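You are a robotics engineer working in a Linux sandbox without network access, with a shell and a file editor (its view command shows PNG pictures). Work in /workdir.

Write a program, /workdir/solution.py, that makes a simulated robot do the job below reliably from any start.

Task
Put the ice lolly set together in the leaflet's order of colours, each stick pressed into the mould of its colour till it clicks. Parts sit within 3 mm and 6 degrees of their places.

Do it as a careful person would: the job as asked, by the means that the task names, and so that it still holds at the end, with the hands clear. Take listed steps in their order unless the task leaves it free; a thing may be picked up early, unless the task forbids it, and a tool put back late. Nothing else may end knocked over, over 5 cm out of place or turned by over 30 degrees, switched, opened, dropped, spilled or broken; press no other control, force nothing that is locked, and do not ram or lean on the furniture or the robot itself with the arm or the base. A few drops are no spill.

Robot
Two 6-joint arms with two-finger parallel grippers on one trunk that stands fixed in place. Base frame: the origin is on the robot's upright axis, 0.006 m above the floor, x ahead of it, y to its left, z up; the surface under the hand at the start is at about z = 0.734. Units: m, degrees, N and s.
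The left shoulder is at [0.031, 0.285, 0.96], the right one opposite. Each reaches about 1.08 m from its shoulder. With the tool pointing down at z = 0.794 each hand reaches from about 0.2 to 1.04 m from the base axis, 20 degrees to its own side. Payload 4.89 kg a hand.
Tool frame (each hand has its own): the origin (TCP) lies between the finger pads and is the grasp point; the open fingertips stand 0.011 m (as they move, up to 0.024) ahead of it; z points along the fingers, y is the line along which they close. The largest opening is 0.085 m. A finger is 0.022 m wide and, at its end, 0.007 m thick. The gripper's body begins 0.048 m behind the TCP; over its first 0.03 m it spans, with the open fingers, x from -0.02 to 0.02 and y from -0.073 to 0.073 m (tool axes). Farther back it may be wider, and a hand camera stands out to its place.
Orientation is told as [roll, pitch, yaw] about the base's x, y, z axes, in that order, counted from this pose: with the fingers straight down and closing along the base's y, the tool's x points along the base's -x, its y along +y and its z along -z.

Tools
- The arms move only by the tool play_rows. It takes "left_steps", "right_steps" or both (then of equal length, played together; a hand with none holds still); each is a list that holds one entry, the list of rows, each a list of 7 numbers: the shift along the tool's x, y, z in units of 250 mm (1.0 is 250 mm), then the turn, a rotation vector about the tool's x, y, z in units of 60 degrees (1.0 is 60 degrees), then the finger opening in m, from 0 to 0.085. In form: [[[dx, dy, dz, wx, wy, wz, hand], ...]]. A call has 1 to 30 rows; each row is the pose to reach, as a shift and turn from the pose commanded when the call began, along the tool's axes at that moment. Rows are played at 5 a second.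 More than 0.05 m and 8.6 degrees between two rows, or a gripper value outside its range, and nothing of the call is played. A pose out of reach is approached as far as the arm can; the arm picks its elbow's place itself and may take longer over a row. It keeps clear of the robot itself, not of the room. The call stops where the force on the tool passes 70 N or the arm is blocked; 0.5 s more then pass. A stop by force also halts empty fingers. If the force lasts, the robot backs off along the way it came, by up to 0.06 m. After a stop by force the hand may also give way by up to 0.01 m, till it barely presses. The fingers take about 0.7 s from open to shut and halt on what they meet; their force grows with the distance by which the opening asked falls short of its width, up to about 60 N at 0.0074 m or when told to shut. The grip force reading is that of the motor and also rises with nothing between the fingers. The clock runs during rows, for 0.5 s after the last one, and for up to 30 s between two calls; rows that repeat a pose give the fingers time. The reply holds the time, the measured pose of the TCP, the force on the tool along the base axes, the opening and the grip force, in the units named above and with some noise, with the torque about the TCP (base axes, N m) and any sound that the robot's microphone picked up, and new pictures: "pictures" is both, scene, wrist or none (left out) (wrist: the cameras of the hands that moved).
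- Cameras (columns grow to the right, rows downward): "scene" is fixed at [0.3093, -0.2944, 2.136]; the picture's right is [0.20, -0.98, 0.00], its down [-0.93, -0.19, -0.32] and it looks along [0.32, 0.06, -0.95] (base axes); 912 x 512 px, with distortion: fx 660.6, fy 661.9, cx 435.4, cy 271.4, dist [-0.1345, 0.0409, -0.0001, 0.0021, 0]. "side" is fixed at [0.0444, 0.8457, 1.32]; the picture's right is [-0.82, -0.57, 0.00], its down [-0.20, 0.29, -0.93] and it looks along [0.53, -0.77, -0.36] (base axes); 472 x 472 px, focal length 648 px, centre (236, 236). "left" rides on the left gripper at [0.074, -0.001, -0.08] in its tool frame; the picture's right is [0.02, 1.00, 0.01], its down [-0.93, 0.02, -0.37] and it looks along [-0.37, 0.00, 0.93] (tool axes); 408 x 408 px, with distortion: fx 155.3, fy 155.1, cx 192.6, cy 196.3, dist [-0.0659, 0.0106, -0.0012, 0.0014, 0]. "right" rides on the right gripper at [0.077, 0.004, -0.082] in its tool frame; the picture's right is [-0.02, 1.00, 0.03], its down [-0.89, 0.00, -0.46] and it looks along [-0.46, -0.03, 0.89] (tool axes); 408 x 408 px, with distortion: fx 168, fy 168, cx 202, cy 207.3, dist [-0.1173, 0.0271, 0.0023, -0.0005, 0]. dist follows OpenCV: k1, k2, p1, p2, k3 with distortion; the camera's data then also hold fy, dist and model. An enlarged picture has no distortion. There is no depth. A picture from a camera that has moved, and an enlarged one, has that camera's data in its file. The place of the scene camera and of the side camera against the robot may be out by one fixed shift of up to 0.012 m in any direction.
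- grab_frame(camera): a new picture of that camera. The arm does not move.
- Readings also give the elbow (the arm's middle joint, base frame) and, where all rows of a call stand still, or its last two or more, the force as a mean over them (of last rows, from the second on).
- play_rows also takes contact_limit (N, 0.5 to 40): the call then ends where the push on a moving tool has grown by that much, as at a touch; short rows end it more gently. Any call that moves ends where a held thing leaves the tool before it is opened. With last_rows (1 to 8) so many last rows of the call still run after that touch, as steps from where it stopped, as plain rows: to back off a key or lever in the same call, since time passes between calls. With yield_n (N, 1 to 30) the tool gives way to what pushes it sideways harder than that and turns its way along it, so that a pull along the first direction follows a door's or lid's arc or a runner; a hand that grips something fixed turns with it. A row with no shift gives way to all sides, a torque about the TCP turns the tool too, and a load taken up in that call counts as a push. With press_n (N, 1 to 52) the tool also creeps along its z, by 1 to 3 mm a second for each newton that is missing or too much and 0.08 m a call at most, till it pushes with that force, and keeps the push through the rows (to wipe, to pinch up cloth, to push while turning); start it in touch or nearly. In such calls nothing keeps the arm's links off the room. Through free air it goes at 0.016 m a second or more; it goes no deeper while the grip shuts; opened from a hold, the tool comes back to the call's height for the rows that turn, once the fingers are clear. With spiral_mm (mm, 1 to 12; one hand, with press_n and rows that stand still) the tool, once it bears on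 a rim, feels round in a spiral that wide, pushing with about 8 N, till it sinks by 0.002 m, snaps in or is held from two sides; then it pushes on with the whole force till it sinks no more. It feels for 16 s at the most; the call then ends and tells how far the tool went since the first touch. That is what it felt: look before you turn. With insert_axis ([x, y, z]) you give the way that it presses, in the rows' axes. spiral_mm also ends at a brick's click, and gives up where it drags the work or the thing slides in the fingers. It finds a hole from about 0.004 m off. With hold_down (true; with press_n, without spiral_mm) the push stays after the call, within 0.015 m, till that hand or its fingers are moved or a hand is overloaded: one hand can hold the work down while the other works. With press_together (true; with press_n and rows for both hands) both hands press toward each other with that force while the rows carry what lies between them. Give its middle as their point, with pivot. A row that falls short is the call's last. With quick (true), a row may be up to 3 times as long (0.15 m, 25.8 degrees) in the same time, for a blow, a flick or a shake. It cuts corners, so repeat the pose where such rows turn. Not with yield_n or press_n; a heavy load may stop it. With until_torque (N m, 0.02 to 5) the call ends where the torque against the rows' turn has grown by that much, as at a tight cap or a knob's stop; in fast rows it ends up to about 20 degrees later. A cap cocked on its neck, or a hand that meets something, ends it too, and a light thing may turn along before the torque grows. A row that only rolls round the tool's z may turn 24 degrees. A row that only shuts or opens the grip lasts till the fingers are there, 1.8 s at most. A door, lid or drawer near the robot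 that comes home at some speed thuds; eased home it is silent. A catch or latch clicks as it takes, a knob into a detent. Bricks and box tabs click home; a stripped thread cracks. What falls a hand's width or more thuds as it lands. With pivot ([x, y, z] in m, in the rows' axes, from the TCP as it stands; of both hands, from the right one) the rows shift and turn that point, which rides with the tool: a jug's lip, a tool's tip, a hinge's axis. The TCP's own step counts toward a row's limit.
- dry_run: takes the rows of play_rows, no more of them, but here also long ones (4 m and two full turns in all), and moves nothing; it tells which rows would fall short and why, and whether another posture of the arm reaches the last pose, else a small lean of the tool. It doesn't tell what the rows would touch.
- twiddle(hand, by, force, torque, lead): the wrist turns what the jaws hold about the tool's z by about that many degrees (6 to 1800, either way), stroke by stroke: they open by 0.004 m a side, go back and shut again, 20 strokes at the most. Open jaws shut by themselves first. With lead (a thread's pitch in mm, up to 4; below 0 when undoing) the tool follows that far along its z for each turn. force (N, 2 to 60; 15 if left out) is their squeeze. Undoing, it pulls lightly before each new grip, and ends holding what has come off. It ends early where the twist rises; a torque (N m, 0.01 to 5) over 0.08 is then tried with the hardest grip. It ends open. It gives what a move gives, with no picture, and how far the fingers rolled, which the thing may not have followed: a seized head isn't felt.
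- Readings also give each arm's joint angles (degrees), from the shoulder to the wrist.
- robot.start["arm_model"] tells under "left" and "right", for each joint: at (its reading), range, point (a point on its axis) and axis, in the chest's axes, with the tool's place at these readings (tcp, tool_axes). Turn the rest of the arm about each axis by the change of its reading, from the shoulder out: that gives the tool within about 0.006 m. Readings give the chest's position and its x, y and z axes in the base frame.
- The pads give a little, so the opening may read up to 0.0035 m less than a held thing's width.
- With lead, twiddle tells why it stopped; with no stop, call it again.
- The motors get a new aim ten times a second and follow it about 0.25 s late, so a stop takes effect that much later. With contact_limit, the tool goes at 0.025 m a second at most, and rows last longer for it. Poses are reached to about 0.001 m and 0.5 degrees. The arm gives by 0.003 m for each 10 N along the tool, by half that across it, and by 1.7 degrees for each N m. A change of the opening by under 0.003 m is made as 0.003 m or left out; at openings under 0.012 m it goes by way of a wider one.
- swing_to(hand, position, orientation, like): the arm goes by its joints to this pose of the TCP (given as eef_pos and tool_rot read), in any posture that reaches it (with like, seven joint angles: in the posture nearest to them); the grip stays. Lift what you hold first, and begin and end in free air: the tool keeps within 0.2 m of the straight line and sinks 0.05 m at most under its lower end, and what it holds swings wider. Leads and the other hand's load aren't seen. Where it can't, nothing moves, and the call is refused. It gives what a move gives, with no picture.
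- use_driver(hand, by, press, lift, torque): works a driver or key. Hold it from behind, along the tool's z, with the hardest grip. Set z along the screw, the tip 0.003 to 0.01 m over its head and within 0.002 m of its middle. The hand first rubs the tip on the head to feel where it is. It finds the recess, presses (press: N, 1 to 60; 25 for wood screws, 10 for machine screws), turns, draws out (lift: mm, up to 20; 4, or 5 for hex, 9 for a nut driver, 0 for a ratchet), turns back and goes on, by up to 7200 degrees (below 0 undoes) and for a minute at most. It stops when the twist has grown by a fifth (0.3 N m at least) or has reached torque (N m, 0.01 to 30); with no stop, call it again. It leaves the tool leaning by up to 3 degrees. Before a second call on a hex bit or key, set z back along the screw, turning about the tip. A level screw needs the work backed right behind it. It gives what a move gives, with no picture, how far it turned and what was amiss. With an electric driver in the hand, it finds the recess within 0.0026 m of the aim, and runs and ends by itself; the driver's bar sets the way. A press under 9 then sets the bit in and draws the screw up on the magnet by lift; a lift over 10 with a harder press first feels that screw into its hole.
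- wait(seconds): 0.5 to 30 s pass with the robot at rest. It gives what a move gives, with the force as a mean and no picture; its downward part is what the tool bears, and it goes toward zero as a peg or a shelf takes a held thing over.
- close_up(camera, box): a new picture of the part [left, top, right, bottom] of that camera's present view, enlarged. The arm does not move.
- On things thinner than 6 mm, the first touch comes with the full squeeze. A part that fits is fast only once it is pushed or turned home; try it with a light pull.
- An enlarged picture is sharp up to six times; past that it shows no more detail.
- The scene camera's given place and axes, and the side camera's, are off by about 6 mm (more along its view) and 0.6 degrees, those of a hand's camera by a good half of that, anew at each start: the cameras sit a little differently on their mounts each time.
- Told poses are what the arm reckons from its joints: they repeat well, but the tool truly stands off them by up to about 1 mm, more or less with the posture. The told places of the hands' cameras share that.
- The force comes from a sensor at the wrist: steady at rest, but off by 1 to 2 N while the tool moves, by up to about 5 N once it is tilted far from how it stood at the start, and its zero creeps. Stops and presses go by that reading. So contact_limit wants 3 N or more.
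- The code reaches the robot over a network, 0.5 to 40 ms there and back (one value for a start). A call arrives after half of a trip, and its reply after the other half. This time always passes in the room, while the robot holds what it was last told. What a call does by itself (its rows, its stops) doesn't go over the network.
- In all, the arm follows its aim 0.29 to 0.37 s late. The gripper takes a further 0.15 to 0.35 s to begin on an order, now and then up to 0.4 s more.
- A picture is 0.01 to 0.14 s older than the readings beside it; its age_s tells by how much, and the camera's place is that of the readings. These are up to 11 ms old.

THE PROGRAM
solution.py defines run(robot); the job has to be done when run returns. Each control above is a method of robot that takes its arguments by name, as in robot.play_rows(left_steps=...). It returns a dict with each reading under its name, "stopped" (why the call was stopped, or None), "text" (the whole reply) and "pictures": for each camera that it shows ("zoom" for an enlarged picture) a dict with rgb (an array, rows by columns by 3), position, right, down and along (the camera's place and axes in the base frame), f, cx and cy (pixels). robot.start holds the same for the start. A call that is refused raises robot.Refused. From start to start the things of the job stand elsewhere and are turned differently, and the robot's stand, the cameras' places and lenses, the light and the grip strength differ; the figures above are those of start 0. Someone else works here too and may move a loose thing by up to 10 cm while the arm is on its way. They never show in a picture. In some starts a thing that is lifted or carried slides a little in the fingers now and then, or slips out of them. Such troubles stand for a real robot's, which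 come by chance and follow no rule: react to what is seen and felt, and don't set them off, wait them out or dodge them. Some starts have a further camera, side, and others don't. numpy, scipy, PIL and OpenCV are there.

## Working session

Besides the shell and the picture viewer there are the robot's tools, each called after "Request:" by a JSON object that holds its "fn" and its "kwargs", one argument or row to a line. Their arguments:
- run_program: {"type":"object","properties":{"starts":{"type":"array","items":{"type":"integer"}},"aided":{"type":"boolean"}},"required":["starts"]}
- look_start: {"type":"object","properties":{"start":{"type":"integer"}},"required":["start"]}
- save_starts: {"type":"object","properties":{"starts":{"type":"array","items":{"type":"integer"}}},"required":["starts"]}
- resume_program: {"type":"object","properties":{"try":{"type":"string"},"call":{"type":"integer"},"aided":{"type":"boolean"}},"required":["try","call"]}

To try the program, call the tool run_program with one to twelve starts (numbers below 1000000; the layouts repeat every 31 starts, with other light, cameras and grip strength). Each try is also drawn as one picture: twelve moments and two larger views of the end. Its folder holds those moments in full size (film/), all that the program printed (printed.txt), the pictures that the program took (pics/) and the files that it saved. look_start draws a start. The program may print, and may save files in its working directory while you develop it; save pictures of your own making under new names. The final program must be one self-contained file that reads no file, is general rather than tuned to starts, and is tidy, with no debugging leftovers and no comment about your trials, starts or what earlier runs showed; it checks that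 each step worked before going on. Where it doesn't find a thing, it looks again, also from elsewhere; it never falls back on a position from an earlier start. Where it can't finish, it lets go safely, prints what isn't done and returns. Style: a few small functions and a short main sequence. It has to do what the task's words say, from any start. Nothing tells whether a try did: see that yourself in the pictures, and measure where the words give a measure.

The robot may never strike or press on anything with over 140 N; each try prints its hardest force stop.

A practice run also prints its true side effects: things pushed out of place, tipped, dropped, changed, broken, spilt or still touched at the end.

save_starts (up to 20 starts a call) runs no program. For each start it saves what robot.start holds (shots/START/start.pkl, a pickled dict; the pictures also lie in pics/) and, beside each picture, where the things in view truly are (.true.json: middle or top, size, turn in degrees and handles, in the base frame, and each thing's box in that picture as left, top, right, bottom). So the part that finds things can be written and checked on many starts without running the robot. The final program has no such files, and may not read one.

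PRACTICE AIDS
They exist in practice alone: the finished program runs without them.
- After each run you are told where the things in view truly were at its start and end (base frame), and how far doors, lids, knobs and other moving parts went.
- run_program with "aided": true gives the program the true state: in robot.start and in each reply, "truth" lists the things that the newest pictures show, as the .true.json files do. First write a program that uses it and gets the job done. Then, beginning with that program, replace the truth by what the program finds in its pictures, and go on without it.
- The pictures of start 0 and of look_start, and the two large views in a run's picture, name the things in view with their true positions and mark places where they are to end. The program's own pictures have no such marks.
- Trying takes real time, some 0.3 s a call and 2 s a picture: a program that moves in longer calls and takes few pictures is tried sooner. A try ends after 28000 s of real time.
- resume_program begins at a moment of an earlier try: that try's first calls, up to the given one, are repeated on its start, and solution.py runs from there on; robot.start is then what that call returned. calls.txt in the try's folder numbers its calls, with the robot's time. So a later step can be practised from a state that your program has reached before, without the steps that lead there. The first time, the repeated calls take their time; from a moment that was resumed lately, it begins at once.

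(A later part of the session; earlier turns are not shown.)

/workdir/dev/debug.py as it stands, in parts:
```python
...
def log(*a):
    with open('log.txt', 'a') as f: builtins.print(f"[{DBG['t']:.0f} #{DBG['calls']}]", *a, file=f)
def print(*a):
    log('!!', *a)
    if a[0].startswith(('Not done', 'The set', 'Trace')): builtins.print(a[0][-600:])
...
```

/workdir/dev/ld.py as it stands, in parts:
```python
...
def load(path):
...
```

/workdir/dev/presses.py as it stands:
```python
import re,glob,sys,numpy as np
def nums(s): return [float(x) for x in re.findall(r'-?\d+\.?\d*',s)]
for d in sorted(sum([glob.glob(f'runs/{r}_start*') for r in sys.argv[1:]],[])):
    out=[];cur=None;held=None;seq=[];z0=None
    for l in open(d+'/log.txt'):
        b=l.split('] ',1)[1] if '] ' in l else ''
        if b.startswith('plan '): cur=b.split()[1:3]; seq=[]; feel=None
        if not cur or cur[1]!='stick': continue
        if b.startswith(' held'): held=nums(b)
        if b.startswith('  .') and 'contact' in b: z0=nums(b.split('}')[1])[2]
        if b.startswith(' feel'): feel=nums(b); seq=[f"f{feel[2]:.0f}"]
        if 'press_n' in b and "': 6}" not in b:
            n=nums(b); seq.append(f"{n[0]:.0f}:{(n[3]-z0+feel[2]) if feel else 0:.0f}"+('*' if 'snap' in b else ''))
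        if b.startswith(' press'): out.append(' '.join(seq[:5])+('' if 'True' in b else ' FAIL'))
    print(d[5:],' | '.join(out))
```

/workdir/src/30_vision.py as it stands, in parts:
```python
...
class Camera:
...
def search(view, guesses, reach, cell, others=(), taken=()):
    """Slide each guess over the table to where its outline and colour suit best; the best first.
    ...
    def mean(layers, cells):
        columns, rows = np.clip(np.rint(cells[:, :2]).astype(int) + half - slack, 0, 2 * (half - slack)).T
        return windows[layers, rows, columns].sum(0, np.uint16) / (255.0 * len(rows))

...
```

Request:
{"fn": "run_program", "kwargs": {
  "starts": [30,32,64,36,37,38,39,40,41,42,43,44],
  "aided": true
}}

```text
start 30: the program ran to its end; ended at 568 s after 312 calls; force stops 0; side effects: none; picture: runs/025_start30/film.png
truly, at the start (base frame, m): lolly stand middle [0.769, 0.008, 0.776], turned 36.0 degrees; lolly rack middle [0.863, 0.362, 0.757], turned 177.0 degrees; lolly mould middle [0.984, 0.1, 0.774], turned 16.0 degrees; lolly mould middle [0.855, 0.294, 0.78], turned 84.0 degrees; lolly mould middle [0.777, 0.302, 0.78], turned 84.0 degrees; lolly mould middle [0.933, -0.081, 0.774], turned 129.0 degrees; lolly mould middle [1.106, 0.276, 0.774], turned -171.0 degrees; lolly mould middle [0.714, 0.274, 0.78], turned -51.0 degrees; lolly stick middle [0.845, -0.201, 0.784], turned -93.0 degrees; lolly stick middle [0.767, -0.197, 0.784], turned -93.0 degrees; lolly stick middle [0.89, -0.332, 0.752], turned -40.0 degrees; lolly stick middle [0.671, -0.186, 0.748], turned 153.0 degrees; lolly stick middle [0.841, -0.272, 0.784], turned -99.0 degrees; lolly stick middle [0.731, -0.329, 0.748], turned 156.0 degrees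; stick board middle [0.838, -0.236, 0.756], turned -93.0 degrees; yellow t-shirt middle [0.804, -0.482, 0.767], its own corners (two of the hem, then the upper outer ends) [[0.724, -0.487, 0.735], [0.797, -0.472, 0.735], [0.846, -0.583, 0.734], [0.751, -0.409, 0.734]], the middle of its top edge [0.895, -0.509, 0.735], 20% lying open
truly, at the end (base frame, m): lolly stand middle [0.769, 0.008, 0.776], turned 36.0 degrees; lolly rack middle [0.769, 0.009, 0.808], turned -144.0 degrees; lolly mould middle [0.845, 0.063, 0.792], turned 36.0 degrees; lolly mould middle [0.815, 0.042, 0.792], turned 36.0 degrees; lolly mould middle [0.784, 0.02, 0.792], turned 36.0 degrees; lolly mould middle [0.754, -0.001, 0.792], turned -144.0 degrees; lolly mould middle [0.724, -0.024, 0.792], turned -144.0 degrees; lolly mould middle [0.694, -0.045, 0.792], turned 36.0 degrees; lolly stick middle [0.845, 0.063, 0.827], turned -144.0 degrees; lolly stick middle [0.815, 0.042, 0.827], turned -144.0 degrees; lolly stick middle [0.785, 0.02, 0.827], turned -144.0 degrees; lolly stick middle [0.755, -0.002, 0.827], turned 36.0 degrees; lolly stick middle [0.725, -0.024, 0.827], turned -144.0 degrees; lolly stick middle [0.695, -0.046, 0.827], turned -144.0 degrees
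truly, parts that move: brown carton front bottom flap turns from 90 (shut) to 0 (open) degrees: 0 at the start, 0 to 0 on the way, 0 at the end
The set is put together.

start 32: the program ran to its end; ended at 548 s after 330 calls; force stops 0; side effects: none; picture: runs/025_start32/film.png
truly, at the start (base frame, m): lolly stand middle [0.78, 0.087, 0.782], turned -96.0 degrees; lolly rack middle [0.849, 0.456, 0.761], turned -172.0 degrees; lolly mould middle [0.938, 0.198, 0.779], turned 164.0 degrees; lolly mould middle [0.845, 0.299, 0.786], turned 94.0 degrees; lolly mould middle [0.694, 0.323, 0.786], turned -52.0 degrees; lolly mould middle [0.84, 0.374, 0.786], turned 94.0 degrees; lolly mould middle [0.921, 0.127, 0.779], turned 170.0 degrees; lolly mould middle [0.761, 0.293, 0.786], turned 94.0 degrees; lolly stick middle [0.843, -0.075, 0.752], turned -14.0 degrees; lolly stick middle [0.696, -0.004, 0.752], turned 166.0 degrees; lolly stick middle [0.97, -0.048, 0.752], turned 24.0 degrees; lolly stick middle [0.876, -0.145, 0.789], turned -92.0 degrees; lolly stick middle [0.869, -0.22, 0.789], turned -95.0 degrees; lolly stick middle [1.029, -0.159, 0.756], turned 46.0 degrees; mould board middle [0.835, 0.379, 0.76], turned -86.0 degrees; stick board middle [0.867, -0.182, 0.76], turned -95.0 degrees
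truly, at the end (base frame, m): lolly stand middle [0.78, 0.086, 0.782], turned -95.0 degrees; lolly rack middle [0.78, 0.086, 0.815], turned -95.0 degrees; lolly mould middle [0.771, -0.014, 0.798], turned -95.0 degrees; lolly mould middle [0.774, 0.027, 0.798], turned 84.0 degrees; lolly mould middle [0.778, 0.066, 0.798], turned -96.0 degrees; lolly mould middle [0.781, 0.106, 0.798], turned 84.0 degrees; lolly mould middle [0.785, 0.145, 0.798], turned -96.0 degrees; lolly mould middle [0.789, 0.185, 0.798], turned 84.0 degrees; lolly stick middle [0.772, -0.014, 0.836], turned -95.0 degrees; lolly stick middle [0.775, 0.027, 0.836], turned 84.0 degrees; lolly stick middle [0.778, 0.066, 0.836], turned -96.0 degrees; lolly stick middle [0.782, 0.106, 0.836], turned -96.0 degrees; lolly stick middle [0.785, 0.145, 0.836], turned -96.0 degrees; lolly stick middle [0.79, 0.185, 0.836], turned -96.0 degrees
The set is put together.

start 64: the program ran to its end; ended at 590 s after 372 calls; force stops 0; side effects: none; picture: runs/025_start64/film.png
truly, at the start (base frame, m): lolly stand middle [0.776, -0.004, 0.781], turned 87.0 degrees; lolly rack middle [0.872, 0.365, 0.762], turned -1.0 degrees; lolly mould middle [0.876, -0.123, 0.779], turned 3.0 degrees; lolly mould middle [0.802, 0.282, 0.785], turned -87.0 degrees; lolly mould middle [0.879, 0.286, 0.785], turned -87.0 degrees; lolly mould middle [0.971, 0.15, 0.779], turned -168.0 degrees; lolly mould middle [0.956, 0.289, 0.785], turned -86.0 degrees; lolly mould middle [0.717, 0.269, 0.779], turned 69.0 degrees; lolly stick middle [0.714, -0.207, 0.759], turned 76.0 degrees; lolly stick middle [0.853, -0.2, 0.788], turned -90.0 degrees; lolly stick middle [0.938, -0.038, 0.753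], turned -168.0 degrees; lolly stick middle [0.777, -0.27, 0.788], turned 93.0 degrees; lolly stick middle [0.854, -0.269, 0.788], turned 91.0 degrees; lolly stick middle [1.073, -0.24, 0.753], turned -35.0 degrees; stick board middle [0.849, -0.235, 0.761], turned -89.0 degrees; yellow t-shirt middle [0.814, -0.487, 0.772], its own corners (two of the hem, then the upper outer ends) [[0.733, -0.494, 0.74], [0.806, -0.478, 0.74], [0.858, -0.588, 0.74], [0.759, -0.416, 0.74]], the middle of its top edge [0.905, -0.512, 0.74], 20% lying open
truly, at the end (base frame, m): lolly stand middle [0.778, -0.003, 0.781], turned 88.0 degrees; lolly rack middle [0.778, -0.003, 0.812], turned 88.0 degrees; lolly mould middle [0.782, 0.088, 0.796], turned 88.0 degrees; lolly mould middle [0.781, 0.052, 0.796], turned -92.0 degrees; lolly mould middle [0.779, 0.016, 0.796], turned -92.0 degrees; lolly mould middle [0.777, -0.021, 0.796], turned 88.0 degrees; lolly mould middle [0.776, -0.057, 0.796], turned -92.0 degrees; lolly mould middle [0.774, -0.094, 0.796], turned 88.0 degrees; lolly stick middle [0.782, 0.088, 0.831], turned -92.0 degrees; lolly stick middle [0.781, 0.052, 0.83], turned -92.0 degrees; lolly stick middle [0.78, 0.016, 0.831], turned -92.0 degrees; lolly stick middle [0.777, -0.021, 0.83], turned 88.0 degrees; lolly stick middle [0.776, -0.057, 0.831], turned 87.0 degrees; lolly stick middle [0.774, -0.094, 0.83], turned 88.0 degrees
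The set is put together.

start 36: the program ran to its end; ended at 872 s after 521 calls; force stops 0; side effects: none; picture: runs/025_start36/film.png
truly, at the start (base frame, m): lolly stand middle [0.784, -0.013, 0.795], turned -84.0 degrees; lolly rack middle [0.861, 0.367, 0.774], turned -9.0 degrees; lolly mould middle [0.852, 0.271, 0.799], turned -100.0 degrees; lolly mould middle [0.962, 0.305, 0.799], turned 97.0 degrees; lolly mould middle [0.769, 0.284, 0.799], turned 79.0 degrees; lolly mould middle [0.979, -0.077, 0.793], turned -87.0 degrees; lolly mould middle [0.903, 0.071, 0.793], turned 75.0 degrees; lolly mould middle [0.697, 0.235, 0.799], turned 139.0 degrees; lolly stick middle [1.004, -0.146, 0.765], turned 126.0 degrees; lolly stick middle [0.719, -0.263, 0.771], turned 66.0 degrees; lolly stick middle [0.733, -0.353, 0.768], turned -98.0 degrees; lolly stick middle [0.697, -0.196, 0.768], turned -116.0 degrees; lolly stick middle [0.865, -0.316, 0.803], turned -92.0 degrees; lolly stick middle [0.869, -0.24, 0.803], turned -93.0 degrees; mould board middle [0.847, 0.277, 0.773], turned -99.0 degrees; red flannel middle [0.813, 0.517, 0.764], its own corners [[0.808, 0.516, 0.752], [0.903, 0.607, 0.753], [0.92, 0.428, 0.751], [0.67, 0.454, 0.751]], 50% lying open
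truly, at the end (base frame, m): lolly stand middle [0.783, -0.014, 0.795], turned -84.0 degrees; lolly rack middle [0.783, -0.014, 0.828], turned -84.0 degrees; lolly mould middle [0.793, -0.113, 0.811], turned 96.0 degrees; lolly mould middle [0.789, -0.073, 0.811], turned -84.0 degrees; lolly mould middle [0.785, -0.034, 0.811], turned 96.0 degrees; lolly mould middle [0.781, 0.006, 0.811], turned -84.0 degrees; lolly mould middle [0.777, 0.046, 0.811], turned 96.0 degrees; lolly mould middle [0.773, 0.086, 0.811], turned 96.0 degrees; lolly stick middle [0.794, -0.113, 0.849], turned -84.0 degrees; lolly stick middle [0.789, -0.073, 0.849], turned -84.0 degrees; lolly stick middle [0.785, -0.034, 0.849], turned -84.0 degrees; lolly stick middle [0.781, 0.006, 0.849], turned -84.0 degrees; lolly stick middle [0.777, 0.046, 0.849], turned -84.0 degrees; lolly stick middle [0.773, 0.086, 0.849], turned -84.0 degrees
The set is put together.

start 37: the program ran to its end; ended at 587 s after 338 calls; force stops 0; side effects: none; picture: runs/025_start37/film.png
truly, at the start (base frame, m): lolly stand middle [0.715, -0.086, 0.794], turned 34.0 degrees; lolly rack middle [0.899, 0.314, 0.773], turned -17.0 degrees; lolly mould middle [0.66, 0.075, 0.76], turned -145.0 degrees; lolly mould middle [0.876, 0.221, 0.798], turned -107.0 degrees; lolly mould middle [0.796, 0.245, 0.798], turned 73.0 degrees; lolly mould middle [0.73, 0.256, 0.798], turned -176.0 degrees; lolly mould middle [1.009, 0.223, 0.798], turned -117.0 degrees; lolly mould middle [0.973, 0.022, 0.792], turned -172.0 degrees; lolly stick middle [0.663, -0.255, 0.77], turned 18.0 degrees; lolly stick middle [0.668, -0.346, 0.77], turned 84.0 degrees; lolly stick middle [0.938,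 -0.282, 0.801], turned 173.0 degrees; lolly stick middle [0.896, 0.04, 0.764], turned 61.0 degrees; lolly stick middle [0.816, -0.288, 0.802], turned 89.0 degrees; lolly stick middle [0.815, -0.362, 0.802], turned -91.0 degrees; stick board middle [0.81, -0.325, 0.772], turned -91.0 degrees; yellow t-shirt middle [0.76, -0.556, 0.781], its own corners (two of the hem, then the upper outer ends) [[0.679, -0.556, 0.75], [0.754, -0.546, 0.749], [0.796, -0.659, 0.749], [0.711, -0.481, 0.749]], the middle of its top edge [0.849, -0.588, 0.75], 20% lying open
truly, at the end (base frame, m): lolly stand middle [0.716, -0.086, 0.794], turned 34.0 degrees; lolly rack middle [0.716, -0.086, 0.827], turned 34.0 degrees; lolly mould middle [0.798, -0.03, 0.81], turned -146.0 degrees; lolly mould middle [0.766, -0.053, 0.81], turned -146.0 degrees; lolly mould middle [0.733, -0.074, 0.81], turned 34.0 degrees; lolly mould middle [0.7, -0.097, 0.81], turned -145.0 degrees; lolly mould middle [0.668, -0.119, 0.81], turned -146.0 degrees; lolly mould middle [0.635, -0.141, 0.81], turned -146.0 degrees; lolly stick middle [0.798, -0.031, 0.847], turned 34.0 degrees; lolly stick middle [0.766, -0.053, 0.847], turned -146.0 degrees; lolly stick middle [0.733, -0.075, 0.847], turned -146.0 degrees; lolly stick middle [0.7, -0.097, 0.847], turned -145.0 degrees; lolly stick middle [0.668, -0.12, 0.847], turned 34.0 degrees; lolly stick middle [0.635, -0.141, 0.847], turned -146.0 degrees
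The set is put together.

start 38: the program ran to its end; ended at 528 s after 293 calls; force stops 0; side effects: none; picture: runs/025_start38/film.png
truly, at the start (base frame, m): lolly stand middle [0.765, 0.006, 0.777], turned -97.0 degrees; lolly rack middle [0.872, 0.364, 0.756], turned 172.0 degrees; lolly mould middle [0.976, 0.064, 0.775], turned 146.0 degrees; lolly mould middle [0.732, 0.264, 0.782], turned -177.0 degrees; lolly mould middle [0.793, 0.281, 0.782], turned 84.0 degrees; lolly mould middle [1.037, 0.261, 0.775], turned -31.0 degrees; lolly mould middle [0.883, -0.092, 0.775], turned -121.0 degrees; lolly mould middle [0.877, 0.271, 0.782], turned -94.0 degrees; lolly stick middle [0.756, -0.172, 0.752], turned 129.0 degrees; lolly stick middle [0.821, -0.236, 0.785], turned 83.0 degrees; lolly stick middle [0.877, -0.378, 0.751], turned -143.0 degrees; lolly stick middle [0.812, -0.31, 0.785], turned -102.0 degrees; lolly stick middle [0.693, -0.252, 0.785], turned -68.0 degrees; lolly stick middle [0.967, -0.321, 0.751], turned -68.0 degrees; stick board middle [0.812, -0.272, 0.755], turned -97.0 degrees; mould board middle [0.872, 0.277, 0.755], turned -96.0 degrees
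truly, at the end (base frame, m): lolly stand middle [0.765, 0.006, 0.777], turned -97.0 degrees; lolly rack middle [0.765, 0.007, 0.811], turned 83.0 degrees; lolly mould middle [0.753, -0.093, 0.794], turned 84.0 degrees; lolly mould middle [0.758, -0.053, 0.794], turned -97.0 degrees; lolly mould middle [0.763, -0.013, 0.794], turned 83.0 degrees; lolly mould middle [0.768, 0.026, 0.794], turned -97.0 degrees; lolly mould middle [0.772, 0.066, 0.794], turned -96.0 degrees; lolly mould middle [0.777, 0.106, 0.794], turned -97.0 degrees; lolly stick middle [0.754, -0.093, 0.831], turned -96.0 degrees; lolly stick middle [0.759, -0.053, 0.831], turned 83.0 degrees; lolly stick middle [0.763, -0.013, 0.831], turned -97.0 degrees; lolly stick middle [0.767, 0.026, 0.831], turned -98.0 degrees; lolly stick middle [0.773, 0.066, 0.831], turned -96.0 degrees; lolly stick middle [0.777, 0.106, 0.831], turned -97.0 degrees
The set is put together.

start 39: the program ran to its end; ended at 569 s after 308 calls; force stops 0; side effects: none; picture: runs/025_start39/film.png
truly, at the start (base frame, m): lolly stand middle [0.754, -0.045, 0.781], turned -142.0 degrees; lolly rack middle [0.862, 0.299, 0.761], turned 178.0 degrees; lolly mould middle [1.093, 0.25, 0.779], turned 61.0 degrees; lolly mould middle [0.799, 0.141, 0.785], turned 94.0 degrees; lolly mould middle [0.873, 0.217, 0.785], turned 94.0 degrees; lolly mould middle [0.961, -0.115, 0.779], turned 7.0 degrees; lolly mould middle [0.692, 0.151, 0.779], turned 100.0 degrees; lolly mould middle [0.795, 0.212, 0.785], turned 94.0 degrees; lolly stick middle [0.725, -0.341, 0.755], turned 109.0 degrees; lolly stick middle [0.884, -0.295, 0.788], turned 97.0 degrees; lolly stick middle [0.975, -0.418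, 0.753], turned -150.0 degrees; lolly stick middle [0.898, -0.365, 0.788], turned 102.0 degrees; lolly stick middle [0.73, -0.234, 0.753], turned -145.0 degrees; lolly stick middle [0.72, -0.423, 0.753], turned -108.0 degrees; stick board middle [0.886, -0.331, 0.76], turned -78.0 degrees; yellow t-shirt middle [0.848, -0.575, 0.771], its own corners (two of the hem, then the upper outer ends) [[0.768, -0.584, 0.74], [0.841, -0.566, 0.739], [0.896, -0.673, 0.739], [0.791, -0.506, 0.739]], the middle of its top edge [0.94, -0.596, 0.74], 20% lying open
truly, at the end (base frame, m): lolly stand middle [0.754, -0.046, 0.781], turned -142.0 degrees; lolly rack middle [0.754, -0.046, 0.812], turned -142.0 degrees; lolly mould middle [0.681, -0.103, 0.797], turned 38.0 degrees; lolly mould middle [0.71, -0.08, 0.797], turned 38.0 degrees; lolly mould middle [0.739, -0.058, 0.797], turned 38.0 degrees; lolly mould middle [0.769, -0.035, 0.797], turned 38.0 degrees; lolly mould middle [0.798, -0.012, 0.797], turned 38.0 degrees; lolly mould middle [0.828, 0.011, 0.797], turned 38.0 degrees; lolly stick middle [0.682, -0.104, 0.831], turned -142.0 degrees; lolly stick middle [0.71, -0.08, 0.831], turned 38.0 degrees; lolly stick middle [0.739, -0.057, 0.832], turned -142.0 degrees; lolly stick middle [0.769, -0.035, 0.832], turned 38.0 degrees; lolly stick middle [0.798, -0.012, 0.831], turned -142.0 degrees; lolly stick middle [0.828, 0.011, 0.831], turned -142.0 degrees
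The set is put together.

start 40: the program ran to its end; ended at 670 s after 372 calls; force stops 0; side effects: none; picture: runs/025_start40/film.png
truly, at the start (base frame, m): lolly stand middle [0.752, 0.061, 0.773], turned -78.0 degrees; lolly rack middle [0.852, 0.427, 0.753], turned 2.0 degrees; lolly mould middle [0.87, 0.108, 0.771], turned -96.0 degrees; lolly mould middle [0.909, 0.038, 0.771], turned 134.0 degrees; lolly mould middle [0.709, 0.308, 0.771], turned 8.0 degrees; lolly mould middle [0.669, 0.345, 0.754], turned 83.0 degrees; lolly mould middle [0.861, 0.338, 0.777], turned -91.0 degrees; lolly mould middle [0.956, 0.142, 0.771], turned -3.0 degrees; lolly stick middle [0.861, -0.072, 0.742], turned 149.0 degrees; lolly stick middle [0.709, -0.133, 0.751], turned 58.0 degrees; lolly stick middle [0.894, -0.061, 0.745], turned 125.0 degrees; lolly stick middle [1.05, -0.19, 0.745], turned 22.0 degrees; lolly stick middle [0.85, -0.165, 0.78], turned 97.0 degrees; lolly stick middle [0.854, -0.234, 0.78], turned 90.0 degrees; stick board middle [0.847, -0.2, 0.752], turned -87.0 degrees; yellow t-shirt middle [0.814, -0.439, 0.763], its own corners (two of the hem, then the upper outer ends) [[0.733, -0.446, 0.732], [0.806, -0.43, 0.731], [0.857, -0.54, 0.731], [0.759, -0.368, 0.731]], the middle of its top edge [0.905, -0.465, 0.732], 20% lying open
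truly, at the end (base frame, m): lolly stand middle [0.752, 0.061, 0.773], turned -78.0 degrees; lolly rack middle [0.752, 0.061, 0.804], turned -78.0 degrees; lolly mould middle [0.732, 0.151, 0.788], turned -78.0 degrees; lolly mould middle [0.74, 0.115, 0.788], turned 102.0 degrees; lolly mould middle [0.748, 0.08, 0.788], turned -78.0 degrees; lolly mould middle [0.755, 0.044, 0.788], turned 102.0 degrees; lolly mould middle [0.763, 0.007, 0.788], turned -78.0 degrees; lolly mould middle [0.77, -0.029, 0.788], turned -78.0 degrees; lolly stick middle [0.733, 0.151, 0.823], turned -78.0 degrees; lolly stick middle [0.741, 0.115, 0.823], turned -78.0 degrees; lolly stick middle [0.748, 0.08, 0.823], turned -78.0 degrees; lolly stick middle [0.755, 0.044, 0.823], turned -78.0 degrees; lolly stick middle [0.763, 0.007, 0.823], turned 102.0 degrees; lolly stick middle [0.771, -0.029, 0.823], turned 102.0 degrees
The set is put together.

start 41: the program ran to its end; ended at 540 s after 319 calls; force stops 0; side effects: none; picture: runs/025_start41/film.png
truly, at the start (base frame, m): lolly stand middle [0.744, -0.025, 0.793], turned -76.0 degrees; lolly rack middle [0.793, 0.369, 0.775], turned 6.0 degrees; lolly mould middle [0.833, 0.037, 0.791], turned -170.0 degrees; lolly mould middle [0.936, 0.104, 0.791], turned -145.0 degrees; lolly mould middle [0.725, 0.267, 0.799], turned 96.0 degrees; lolly mould middle [0.667, 0.204, 0.799], turned -81.0 degrees; lolly mould middle [0.808, 0.276, 0.799], turned 96.0 degrees; lolly mould middle [1.001, 0.314, 0.791], turned 42.0 degrees; lolly stick middle [0.703, -0.252, 0.768], turned -146.0 degrees; lolly stick middle [0.698, -0.329, 0.762], turned 24.0 degrees; lolly stick middle [0.95, -0.088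, 0.763], turned 96.0 degrees; lolly stick middle [0.866, -0.059, 0.763], turned 135.0 degrees; lolly stick middle [0.864, -0.247, 0.801], turned -84.0 degrees; lolly stick middle [0.873, -0.322, 0.801], turned -84.0 degrees; mould board middle [0.802, 0.281, 0.773], turned -84.0 degrees
truly, at the end (base frame, m): lolly stand middle [0.744, -0.025, 0.793], turned -76.0 degrees; lolly rack middle [0.744, -0.025, 0.827], turned -76.0 degrees; lolly mould middle [0.72, 0.072, 0.81], turned 104.0 degrees; lolly mould middle [0.729, 0.033, 0.81], turned -76.0 degrees; lolly mould middle [0.739, -0.006, 0.81], turned 104.0 degrees; lolly mould middle [0.749, -0.044, 0.81], turned -77.0 degrees; lolly mould middle [0.758, -0.084, 0.81], turned 104.0 degrees; lolly mould middle [0.768, -0.122, 0.81], turned -76.0 degrees; lolly stick middle [0.72, 0.072, 0.848], turned 105.0 degrees; lolly stick middle [0.73, 0.033, 0.848], turned -76.0 degrees; lolly stick middle [0.739, -0.006, 0.848], turned -76.0 degrees; lolly stick middle [0.749, -0.044, 0.848], turned -77.0 degrees; lolly stick middle [0.758, -0.084, 0.848], turned -77.0 degrees; lolly stick middle [0.768, -0.122, 0.848], turned -76.0 degrees
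The set is put together.

start 42: the program ran to its end; ended at 564 s after 315 calls; force stops 0; side effects: none; picture: runs/025_start42/film.png
truly, at the start (base frame, m): lolly stand middle [0.719, 0.024, 0.776], turned 56.0 degrees; lolly rack middle [0.847, 0.437, 0.758], turned 1.0 degrees; lolly mould middle [0.939, -0.023, 0.774], turned -180.0 degrees; lolly mould middle [0.854, 0.345, 0.782], turned 91.0 degrees; lolly mould middle [0.638, 0.289, 0.743], turned -176.0 degrees; lolly mould middle [0.978, 0.162, 0.774], turned 151.0 degrees; lolly mould middle [0.893, 0.132, 0.774], turned -169.0 degrees; lolly mould middle [0.772, 0.269, 0.781], turned 91.0 degrees; lolly stick middle [0.64, -0.178, 0.747], turned 55.0 degrees; lolly stick middle [0.861, -0.251, 0.784], turned -90.0 degrees; lolly stick middle [0.925, -0.363, 0.747], turned -128.0 degrees; lolly stick middle [0.855, -0.177, 0.784], turned 91.0 degrees; lolly stick middle [0.7, -0.241, 0.751], turned -140.0 degrees; lolly stick middle [0.978, -0.119, 0.747], turned 109.0 degrees; stick board middle [0.853, -0.215, 0.755], turned -85.0 degrees
truly, at the end (base frame, m): lolly stand middle [0.72, 0.024, 0.776], turned 56.0 degrees; lolly rack middle [0.72, 0.024, 0.81], turned 56.0 degrees; lolly mould middle [0.666, -0.058, 0.793], turned 56.0 degrees; lolly mould middle [0.688, -0.025, 0.793], turned 56.0 degrees; lolly mould middle [0.709, 0.007, 0.793], turned -123.0 degrees; lolly mould middle [0.732, 0.04, 0.793], turned -124.0 degrees; lolly mould middle [0.754, 0.073, 0.793], turned -124.0 degrees; lolly mould middle [0.776, 0.106, 0.793], turned 56.0 degrees; lolly stick middle [0.666, -0.058, 0.83], turned 56.0 degrees; lolly stick middle [0.688, -0.025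, 0.83], turned -124.0 degrees; lolly stick middle [0.71, 0.007, 0.83], turned -124.0 degrees; lolly stick middle [0.732, 0.04, 0.83], turned 56.0 degrees; lolly stick middle [0.754, 0.073, 0.83], turned -124.0 degrees; lolly stick middle [0.776, 0.106, 0.83], turned -124.0 degrees
The set is put together.

start 43: the program ran to its end; ended at 647 s after 356 calls; force stops 0; side effects: none; picture: runs/025_start43/film.png
truly, at the start (base frame, m): lolly stand middle [0.726, -0.041, 0.777], turned 28.0 degrees; lolly rack middle [0.796, 0.37, 0.757], turned 11.0 degrees; lolly mould middle [0.819, 0.281, 0.781], turned -79.0 degrees; lolly mould middle [0.777, 0.101, 0.775], turned -88.0 degrees; lolly mould middle [0.688, 0.225, 0.781], turned 167.0 degrees; lolly mould middle [0.908, 0.111, 0.745], turned -93.0 degrees; lolly mould middle [1.09, 0.272, 0.775], turned 71.0 degrees; lolly mould middle [0.755, 0.194, 0.781], turned -79.0 degrees; lolly stick middle [0.919, -0.065, 0.748], turned 180.0 degrees; lolly stick middle [0.679, -0.313, 0.754], turned -100.0 degrees; lolly stick middle [0.925, -0.402, 0.748], turned -166.0 degrees; lolly stick middle [0.686, -0.177, 0.748], turned -16.0 degrees; lolly stick middle [0.806, -0.226, 0.784], turned -82.0 degrees; lolly stick middle [0.815, -0.298, 0.784], turned -82.0 degrees; mould board middle [0.814, 0.285, 0.756], turned -79.0 degrees; yellow t-shirt middle [0.776, -0.503, 0.766], its own corners (two of the hem, then the upper outer ends) [[0.695, -0.51, 0.735], [0.769, -0.494, 0.734], [0.82, -0.603, 0.734], [0.721, -0.432, 0.734]], the middle of its top edge [0.867, -0.528, 0.735], 20% lying open
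truly, at the end (base frame, m): lolly stand middle [0.726, -0.041, 0.777], turned 28.0 degrees; lolly rack middle [0.727, -0.041, 0.809], turned 28.0 degrees; lolly mould middle [0.642, -0.085, 0.793], turned -152.0 degrees; lolly mould middle [0.677, -0.067, 0.793], turned -152.0 degrees; lolly mould middle [0.71, -0.05, 0.793], turned -152.0 degrees; lolly mould middle [0.744, -0.031, 0.793], turned -152.0 degrees; lolly mould middle [0.778, -0.014, 0.793], turned 28.0 degrees; lolly mould middle [0.811, 0.004, 0.793], turned -152.0 degrees; lolly stick middle [0.643, -0.086, 0.828], turned -152.0 degrees; lolly stick middle [0.677, -0.068, 0.828], turned -152.0 degrees; lolly stick middle [0.71, -0.05, 0.829], turned -153.0 degrees; lolly stick middle [0.744, -0.032, 0.828], turned 28.0 degrees; lolly stick middle [0.778, -0.014, 0.828], turned -153.0 degrees; lolly stick middle [0.811, 0.004, 0.828], turned -152.0 degrees
The set is put together.

start 44: the program ran to its end; ended at 764 s after 427 calls; force stops 0; side effects: lolly purple stick on the floor; picture: runs/025_start44/film.png
truly, at the start (base frame, m): lolly stand middle [0.742, -0.039, 0.783], turned -77.0 degrees; lolly rack middle [0.81, 0.336, 0.762], turned -171.0 degrees; lolly mould middle [0.929, 0.099, 0.781], turned -171.0 degrees; lolly mould middle [0.816, 0.254, 0.787], turned 94.0 degrees; lolly mould middle [0.586, 0.224, 0.749], turned -161.0 degrees; lolly mould middle [0.822, 0.179, 0.787], turned 94.0 degrees; lolly mould middle [0.844, 0.057, 0.781], turned -20.0 degrees; lolly mould middle [0.739, 0.172, 0.787], turned 94.0 degrees; lolly stick middle [0.694, -0.31, 0.751], turned 30.0 degrees; lolly stick middle [0.662, -0.208, 0.753], turned 126.0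 degrees; lolly stick middle [0.87, -0.039, 0.753], turned -139.0 degrees; lolly stick middle [0.976, -0.113, 0.753], turned 150.0 degrees; lolly stick middle [0.869, -0.334, 0.791], turned -87.0 degrees; lolly stick middle [0.869, -0.258, 0.791], turned -90.0 degrees; stick board middle [0.864, -0.296, 0.761], turned -90.0 degrees; mould board middle [0.811, 0.259, 0.761], turned -86.0 degrees
truly, at the end (base frame, m): lolly stand middle [0.742, -0.039, 0.783], turned -77.0 degrees; lolly rack middle [0.742, -0.039, 0.816], turned 103.0 degrees; lolly mould middle [0.719, 0.059, 0.8], turned 103.0 degrees; lolly mould middle [0.728, 0.02, 0.8], turned 103.0 degrees; lolly mould middle [0.737, -0.019, 0.8], turned -77.0 degrees; lolly mould middle [0.747, -0.059, 0.8], turned 103.0 degrees; lolly mould middle [0.756, -0.096, 0.8], turned -77.0 degrees; lolly mould middle [0.765, -0.136, 0.8], turned -77.0 degrees; lolly stick middle [0.72, 0.059, 0.837], turned -77.0 degrees; lolly stick middle [0.729, 0.02, 0.837], turned 103.0 degrees; lolly stick middle [0.738, -0.019, 0.837], turned -77.0 degrees; lolly stick middle [0.756, -0.096, 0.837], turned -77.0 degrees; lolly stick middle [0.766, -0.136, 0.837], turned -77.0 degrees
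Not done: purple stick
```

```bash
cd /workdir && dev/tr 024; python3 dev/presses.py 024 | cut -c1-200; cat runs/024_*/log.txt | grep " align" | sed -E 's/.*align \[(.*)\]/\1/' | python3 -c "
import sys,numpy as np
a=np.loadtxt(sys.stdin); print(len(a),a.mean(0).round(2),a.std(0).round(2),np.sort(abs(a[:,1]))[-8:],np.sort(abs(a[:,0]))[-5:])"
```

```text
== 024_start*grep: /workdir/runs/024_start*/log.txt: No such file or directory
cat: 'runs/024_*/log.txt': No such file or directory
<string>:3: UserWarning: loadtxt: input contained no data: "<_io.TextIOWrapper name='<stdin>' mode='r' encoding='utf-8'>"
<string>:3: RuntimeWarning: Mean of empty slice.
numpy/_core/_methods.py:144: RuntimeWarning: invalid value encountered in scalar divide
  ret = ret.dtype.type(ret / rcount)
numpy/_core/_methods.py:222: RuntimeWarning: Degrees of freedom <= 0 for slice
  ret = _var(a, axis=axis, dtype=dtype, out=out, ddof=ddof,
numpy/_core/_methods.py:180: RuntimeWarning: invalid value encountered in divide
  arrmean = um.true_divide(arrmean, div, out=arrmean,
numpy/_core/_methods.py:214: RuntimeWarning: invalid value encountered in scalar divide
  ret = ret.dtype.type(ret / rcount)
Traceback (most recent call last):
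  File "<string>", line 3, in <module>
    a=np.loadtxt(sys.stdin); print(len(a),a.mean(0).round(2),a.std(0).round(2),np.sort(abs(a[:,1]))[-8:],np.sort(abs(a[:,0]))[-5:])
                                                                                           ~^^^^^
IndexError: too many indices for array: array is 1-dimensional, but 2 were indexed
```

```bash
cd /workdir && cat > dev/rep <<'E'
#!/bin/bash
# report on the latest (or given) run
cd /workdir; R=${1:-$(ls runs | tail -1 | cut -c1-3)}; dev/tr $R
cat runs/${R}_*/log.txt | grep " align" | sed -E 's/.*align \[(.*)\]/\1/' | python3 -c "
import sys,numpy as np
a=np.loadtxt(sys.stdin); print('align',len(a),a.mean(0).round(2),a.std(0).round(2),np.sort(abs(a[:,1]))[-8:],np.sort(abs(a[:,0]))[-5:])"
python3 dev/presses.py $R | grep -E "FAIL| 4:| 34:" | cut -c1-200
E
chmod +x dev/rep; dev/rep
```

```text
== 025_start30
== 025_start32
== 025_start36
  yellow mould: the yellow mould is not where it was #92
  green mould: the fingers shut to 46.4 mm, not on the green mould #178
  green mould: the green mould slipped out of the fingers #221
  purple stick: the purple stick slipped out of the fingers #322
  yellow stick: the yellow stick is not seen in the other hand #379
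== 025_start37
== 025_start38
== 025_start39
== 025_start40
== 025_start41
== 025_start42
== 025_start43
== 025_start44
  purple stick: the purple stick slipped out of the fingers #283 #306
  purple stick: the purple stick is not where it was #320 #336 #356 #378
== 025_start64
  rack: the rack slipped out of the fingers #63
  rack: the left camera can't be brought to look there #90
  blue stick: the blue stick slipped out of the fingers #273
align 71 [-0.03  0.11  0.16] [0.49 0.46 1.07] [0.7 0.8 0.8 0.8 1.2 1.2 1.4 1.5] [0.9 1.  1.2 1.2 1.4]
025_start36 f22 25:-1* | f-3 4:69* | f1 4:1 25:0 34:-1 43:-8* | f23 25:-0* | f1 | f-3
025_start38 f-0 | f-0 | f0 | f-4 4:-10* | f24 25:1* | f-0
025_start39 f1 | f22 25:0* | f-1 | f0 | f21 25:0* | f6 4:1*
025_start44 f32 25:14 25:4 25:-0* | f32 25:14 25:4 25:0* | f32 25:10 25:2 25:-0* | f33 25:11 25:6 25:6 34:1* | f17 25:0*
025_start64 f1 | f0 | f0 | f-0 | f-0 4:-0 25:-3* | f-0
```

```bash
cd /workdir && dev/lg 025 44 268 340 170; echo; dev/lg 025 36 280 345 150
```

```text
[426 #268] . left {'press_n': 25} [738.9 -18.3 893.1] F [0.4 2.1 12.3] g 0.012 
[428 #269] . left {'press_n': 25} [738.5 -18.8 884.8] F [-3.5 2.8 18.5] g 0.012 
[430 #270] . left {'press_n': 25} [738.5 -18.7 882.3] F [-4. 3.6 25. ] g 0.012 snap
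[432 #271] . left {'press_n': 6} [738.6 -18.7 882.4] F [-0.7 1.7 6.7] g 0.012 
[432 #271] press True [-0.5 -0.2 -0.2]
[435 #273] plan purple stick right low w10 skew 0 lean 80 cost 0.5 slant 24 room [0. 6.] 0.1s
[449 #278] follow right purple stick True 0.81 moved [2.2 0.1 -2.3] err [-0.2 0.6 0.9] tilt 104/104 d59
[449 #278] plan purple stick right low w10 skew 0 lean 80 cost 0.5 slant 24 room [0. 6.] 0.1s
[458 #282] gripped 10.4/10.5
[459 #283] . right {} [989.1 -119.8 821.8] F [0.8 0.1 0.2] g 0.002 r5 held thing left the too 
[459 #283] !! purple stick: the purple stick slipped out of the fingers
[466 #288] stand True 0.73 moved [-0.3 -0.3 0.6] d60
[466 #295] found [('purple stick', 0.57, 0.3), ('purple stick', 0.78, 0.1)]
[466 #295] surveyed, missing [] level 0.7366 size 1.0482
[481 #298] follow right purple stick True 0.87 moved [1.7 -0.5 -1.7] err [0.1 -0.1 1.4] tilt 104/104 d61
[481 #298] plan purple stick right low w10 skew 0 lean 80 cost 0.5 slant 24 room [0. 6.] 0.1s
[484 #300] follow right purple stick True 0.81 moved [0.6 0.7 -0.2] err [0.7 0.6 1.2] tilt 104/104 d62
[484 #300] plan purple stick right low w10 skew 0 lean 70 cost 1.0 slant 34 room [0. 6.] 0.1s
[491 #304] gripped 10.4/10.5
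[493 #305] hand over top w22 skew 0 lean 10 cost 1.0 slants 40 42 0.3s
[498 #306] . right {} [574. 2.2 883.3] F [-1.7 1.4 -1.4] g 0.0023 r21 held thing left the to thud
[498 #306] !! purple stick: the purple stick slipped out of the fingers
[502 #307] . right {} [330. -449.6 1029.6] F [-0.6 0.4 -0.2] g 0.0023 thud, thud
[502 #310] stand True 0.73 moved [-0.1 -0.1 0.3] d63
[502 #316] found [('purple stick', 0.59, 0.3)]
[502 #316] surveyed, missing [] level 0.7366 size 1.0482
[515 #318] follow right purple stick False 0.48 moved [0. 0. 0.] err [6.5 -40.1 3.9] tilt 2/0 d64
[515 #318] plan purple stick right top w12 skew 0 lean 0 cost 0.0 slant 2 room [0. 6.] 0.5s
[523 #320] follow right purple stick False 0.48 moved [0. 0. 0.] err [6.5 -40.1 3.9] tilt 2/0 d65
[523 #320] !! purple stick: the purple stick is not where it was
[535 #324] stand True 0.73 moved [-0. -0. 0.2] d66
[537 #330] surveyed, missing [] level 0.7366 size 1.0482
[542 #332] follow right purple stick True 0.57 moved [-28.3 -9.5 48.3] err [-22. -49.7 52.4] tilt 20/0 d67
[542 #332] plan purple stick left top w12 skew 0 lean 10 cost 0.0 slant 13 room [0. 6.] 0.3s
[560 #336] follow left purple stick False 0.27 moved [0. 0. 0.] err [-22. -49.7 52.4] tilt 20/0 d68
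[560 #336] !! purple stick: the purple stick is not where it was

[412 #281] stand True 0.81 moved [0.1 -0.2 -0.2] d52
[412 #281] SEATED red mould 0.76 [-0.1 -0.3 0. ] err [0.4 -1. 1.3] tilt 0/0 d53
[412 #281] plan orange mould left top w49 skew 0 lean 0 cost 0.0 slant 0 room [0. 6.] 0.1s
[422 #285] follow left orange mould True 0.82 moved [1.2 2.5 -3.7] err [-1.1 0.5 2.3] tilt 0/0 d54
[422 #285] plan orange mould left top w49 skew 0 lean 0 cost 0.0 slant 0 room [0. 6.] 0.1s
[430 #289] gripped 49.3/49.2
[435 #292] held 0.73 slid [0.3 -0.1 0.2 -0.1 -0.5 0.1] err [-0.5 1.1 2.6] tilt 1/0 d55
[435 #293] stand True 0.74 moved [-1. 0.7 -0.2] d56
[442 #295] . left {cl 5} [773.2 85.3 861.5] F [-0.5 0.1 1.6] g 0.0493 r20 force on the tool chan 
[442 #295] feel True [0.2 -0.1 2.4]
[444 #296] . left {'press_n': 10} [773.1 85.4 861.4] F [-2.1 1.6 10.4] g 0.0493 
[446 #297] . left {'press_n': 25} [773.2 85.4 861.4] F [-3.7 5.7 23.9] g 0.0493 
[448 #298] . left {'press_n': 6} [773.2 85.2 861.5] F [-2.7 3.1 6.8] g 0.0493 
[448 #298] press False [0.1 -0.1 2.4]
[451 #301] stand True 0.73 moved [0.2 -0.7 -0.6] d57
[451 #301] SEATED orange mould 0.85 [-0.1 0.1 0.4] err [-1. -0.5 0.5] tilt 0/0 d58
[451 #301] plan purple stick right low w10 skew -12 lean 80 cost 4.7 slant 27 room [0. 6.] 0.4s
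[463 #305] follow right purple stick True 0.82 moved [1.2 -0.7 -0.5] err [-1. -0.4 1.9] tilt 104/104 d59
[463 #305] plan purple stick right low w10 skew -12 lean 80 cost 4.7 slant 27 room [0. 6.] 0.1s
[470 #309] gripped 10.8/10.5
[472 #310] hand over top w12 skew 0 lean 10 cost 0.0 slants 40 41 0.2s
[477 #312] held 0.71 slid [0. 0.1 0.1 0.4 0.1 -0.2] err [0.4 -1.3 0.7] tilt 47/47 d60
[482 #314] taker sees 0.81 [-1.8 0.2 -2.4 0. 0.2 0.2] err [0.9 1.5 1.3] tilt 47/47 d61
[488 #318] gripped 11.9/12.0
[497 #322] . left {} [726.9 -17.7 986.5] F [0.5 -0.4 -0.2] g 0.004 r7 held thing left the too thud
[497 #322] !! purple stick: the purple stick slipped out of the fingers
[503 #327] stand True 0.81 moved [0.5 0.3 0.7] d62
[503 #337] found [('purple stick', 0.87, 0.2)]
[503 #337] surveyed, missing [] level 0.7495 size 1.0465
[516 #339] follow right purple stick True 0.87 moved [0.7 0.4 -2.7] err [-0.2 0.4 2.1] tilt 104/104 d63
[516 #339] plan purple stick right low w10 skew 0 lean 100 cost 0.0 slant 4 room [0. 6.] 0.1s
[518 #341] follow right purple stick True 0.87 moved [0. -0.1 -0.7] err [-0.2 0.3 1.4] tilt 104/104 d64
[518 #341] plan purple stick right low w10 skew 0 lean 100 cost 0.0 slant 4 room [0. 6.] 0.2s
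[524 #345] gripped 10.4/10.5
```

View /workdir/runs/025_start44/film.png

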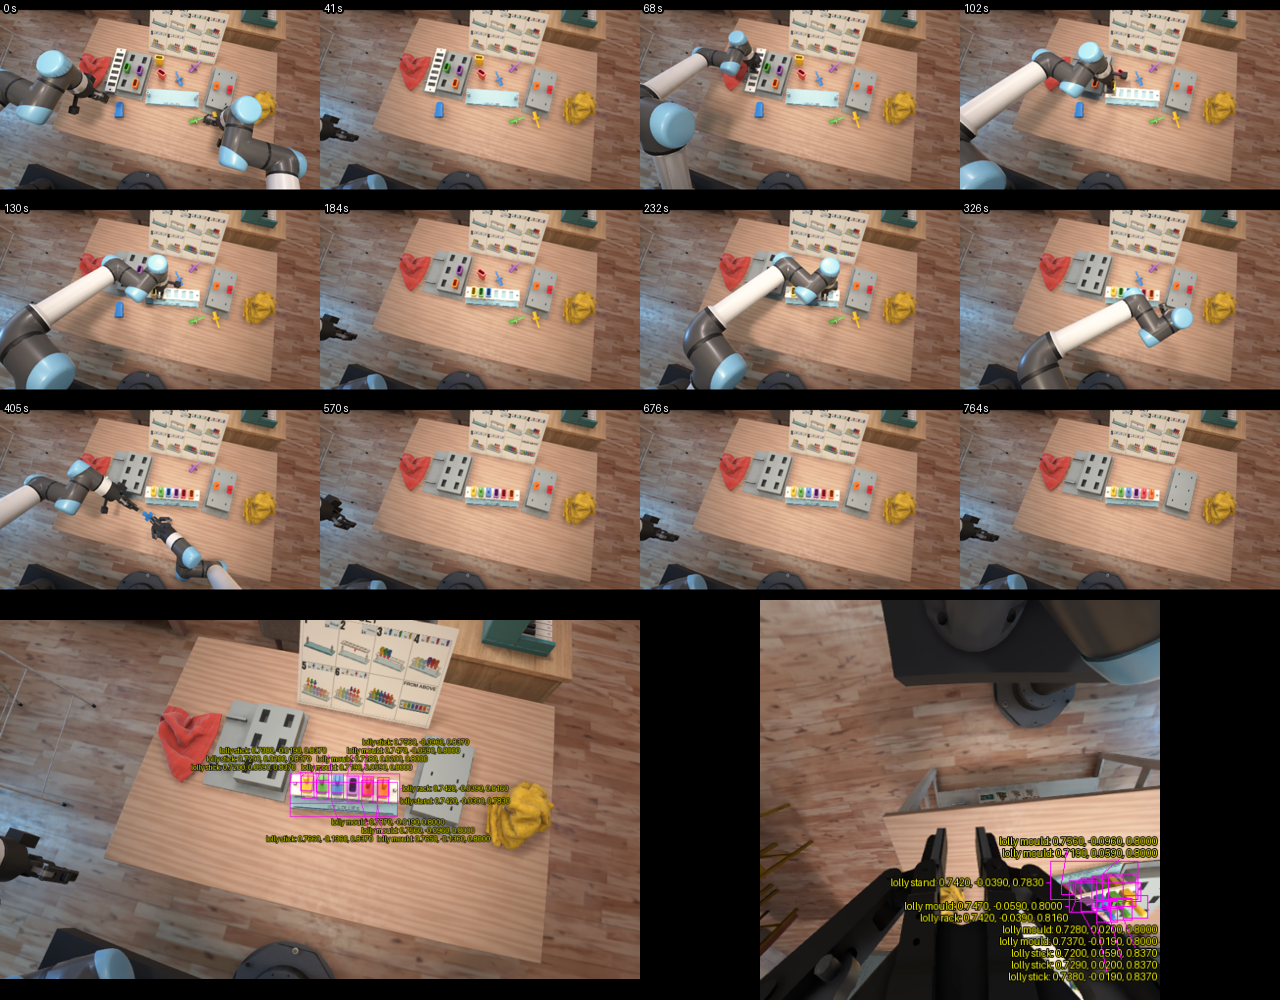

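```bash
cd /workdir && export OMP_NUM_THREADS=1 && cat > dev/slips.py <<'E'
import re,glob,sys,pickle,numpy as np
def nums(s): return [float(x) for x in re.findall(r'-?\d+\.?\d*',s)]
for d in sorted(sum([glob.glob(f'runs/{r}_start*') for r in sys.argv[1:]],[])):
    L=open(d+'/log.txt').read().split('\n')
    for i,l in enumerate(L):
        m=re.search(r'#(\d+)\] !! .*: the (.*) slipped',l)
        if m and '}' in L[i-1]:
            p=np.array(nums(L[i-1].split('}')[1])[:3])
            f=[f for f in sorted(glob.glob(d+'/bench*')) if int(f[-8:-4])>int(m[1])]
            if not f: print(d[5:],m[2],p,'lost'); continue
            b=pickle.load(open(f[0],'rb')); t=b['things'].get(m[2]); 
            q=(t[1]@[0,0,.045 if m[2]!='rack' else 0,1])[:3]*1000 if t else p*np.nan
            print(d[5:],m[2].split()[-1],p[:2].round(),'h',round(p[2]-b['level']*1000),'went',(q-p)[:2].round())
E
python3 dev/slips.py 018 019 020 021 023 025
```

```text
018_start4 stick [647. -56.] h 84 went [-10.  -9.]
019_start45 rack [670. -32.] h 162 went [-42.   1.]
019_start45 blue stick [ 750.   148.  1069.7] lost
019_start45 orange stick [ 741.1 -215.5 1050.6] lost
019_start45 red stick [ 741.2 -217.  1050.2] lost
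019_start9 rack [853. 427.] h 104 went [-1.  0.]
019_start9 stick [882. -98.] h 120 went [ 13. -10.]
019_start9 green stick [642.5  95.2 954.6] lostTraceback (most recent call last):
  File "/workdir/dev/slips.py", line 4, in <module>
    L=open(d+'/log.txt').read().split('\n')
      ~~~~^^^^^^^^^^^^^^
FileNotFoundError: [Errno 2] No such file or directory: 'runs/020_start9/log.txt'
```

```bash
cd /workdir && export OMP_NUM_THREADS=1 && python3 dev/slips.py 021 023 025; grep -B6 "green stick slipped" runs/019_start9/log.txt | cut -c1-150 | tail -8; for s in 36 37 40 44; do grep "hand over" runs/025_start$s/log.txt | wc -l; done
```

```text
021_start18 mould [631. 151.] h 141 went [-5. -1.]
021_start45 mould [594.  -2.] h 117 went [-31.  79.]
021_start45 stick [670.  42.] h 231 went [-69. -31.]
023_start19 stick [621. -31.] h 110 went [77.  6.]
023_start2 mould [802. 282.] h 144 went [1. 0.]
023_start30 stick [ 748. -337.] h 105 went [12.  2.]
023_start35 stick [622.  -4.] h 83 went [61. 91.]
023_start45 mould [791. 180.] h 166 went [0. 3.]
025_start36 mould [677.  38.] h 236 went [-44.  18.]
025_start36 stick [727. -18.] h 237 went [-32. -29.]
025_start44 stick [ 989. -120.] h 85 went [-12.   6.]
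025_start44 stick [574.   2.] h 147 went [170. -61.]
025_start64 rack [872. 365.] h 108 went [416.  98.]
025_start64 stick [601.  -1.] h 140 went [-119.   89.]
--
[365 #240]  gripped 3.1/3.5
[367 #241] hand over top w11 skew 0 lean 0 cost 0.0 slants 50 42 0.3s
[372 #243]  held 0.83 slid [-0.6 -0.2  0.4  0.1 -0.1 -0.3] err [-0.5  0.3  0.8] tilt 42/42 d52
[375 #245]  taker sees 0.86 [ 0.1 -0.4 -0.7 -0.2  0.5 -0.1] err [-0.   0.7  1.5] tilt 42/42 d53
[383 #249]  gripped 11.2/11.1
[392 #253]   . left {} [642.5  95.2 954.6] F [-0.3 -0.4 -0.7] g 0.0025 r8 held thing left the too thud
[392 #253] !! green stick: the green stick slipped out of the fingers
10
6
6
5
```

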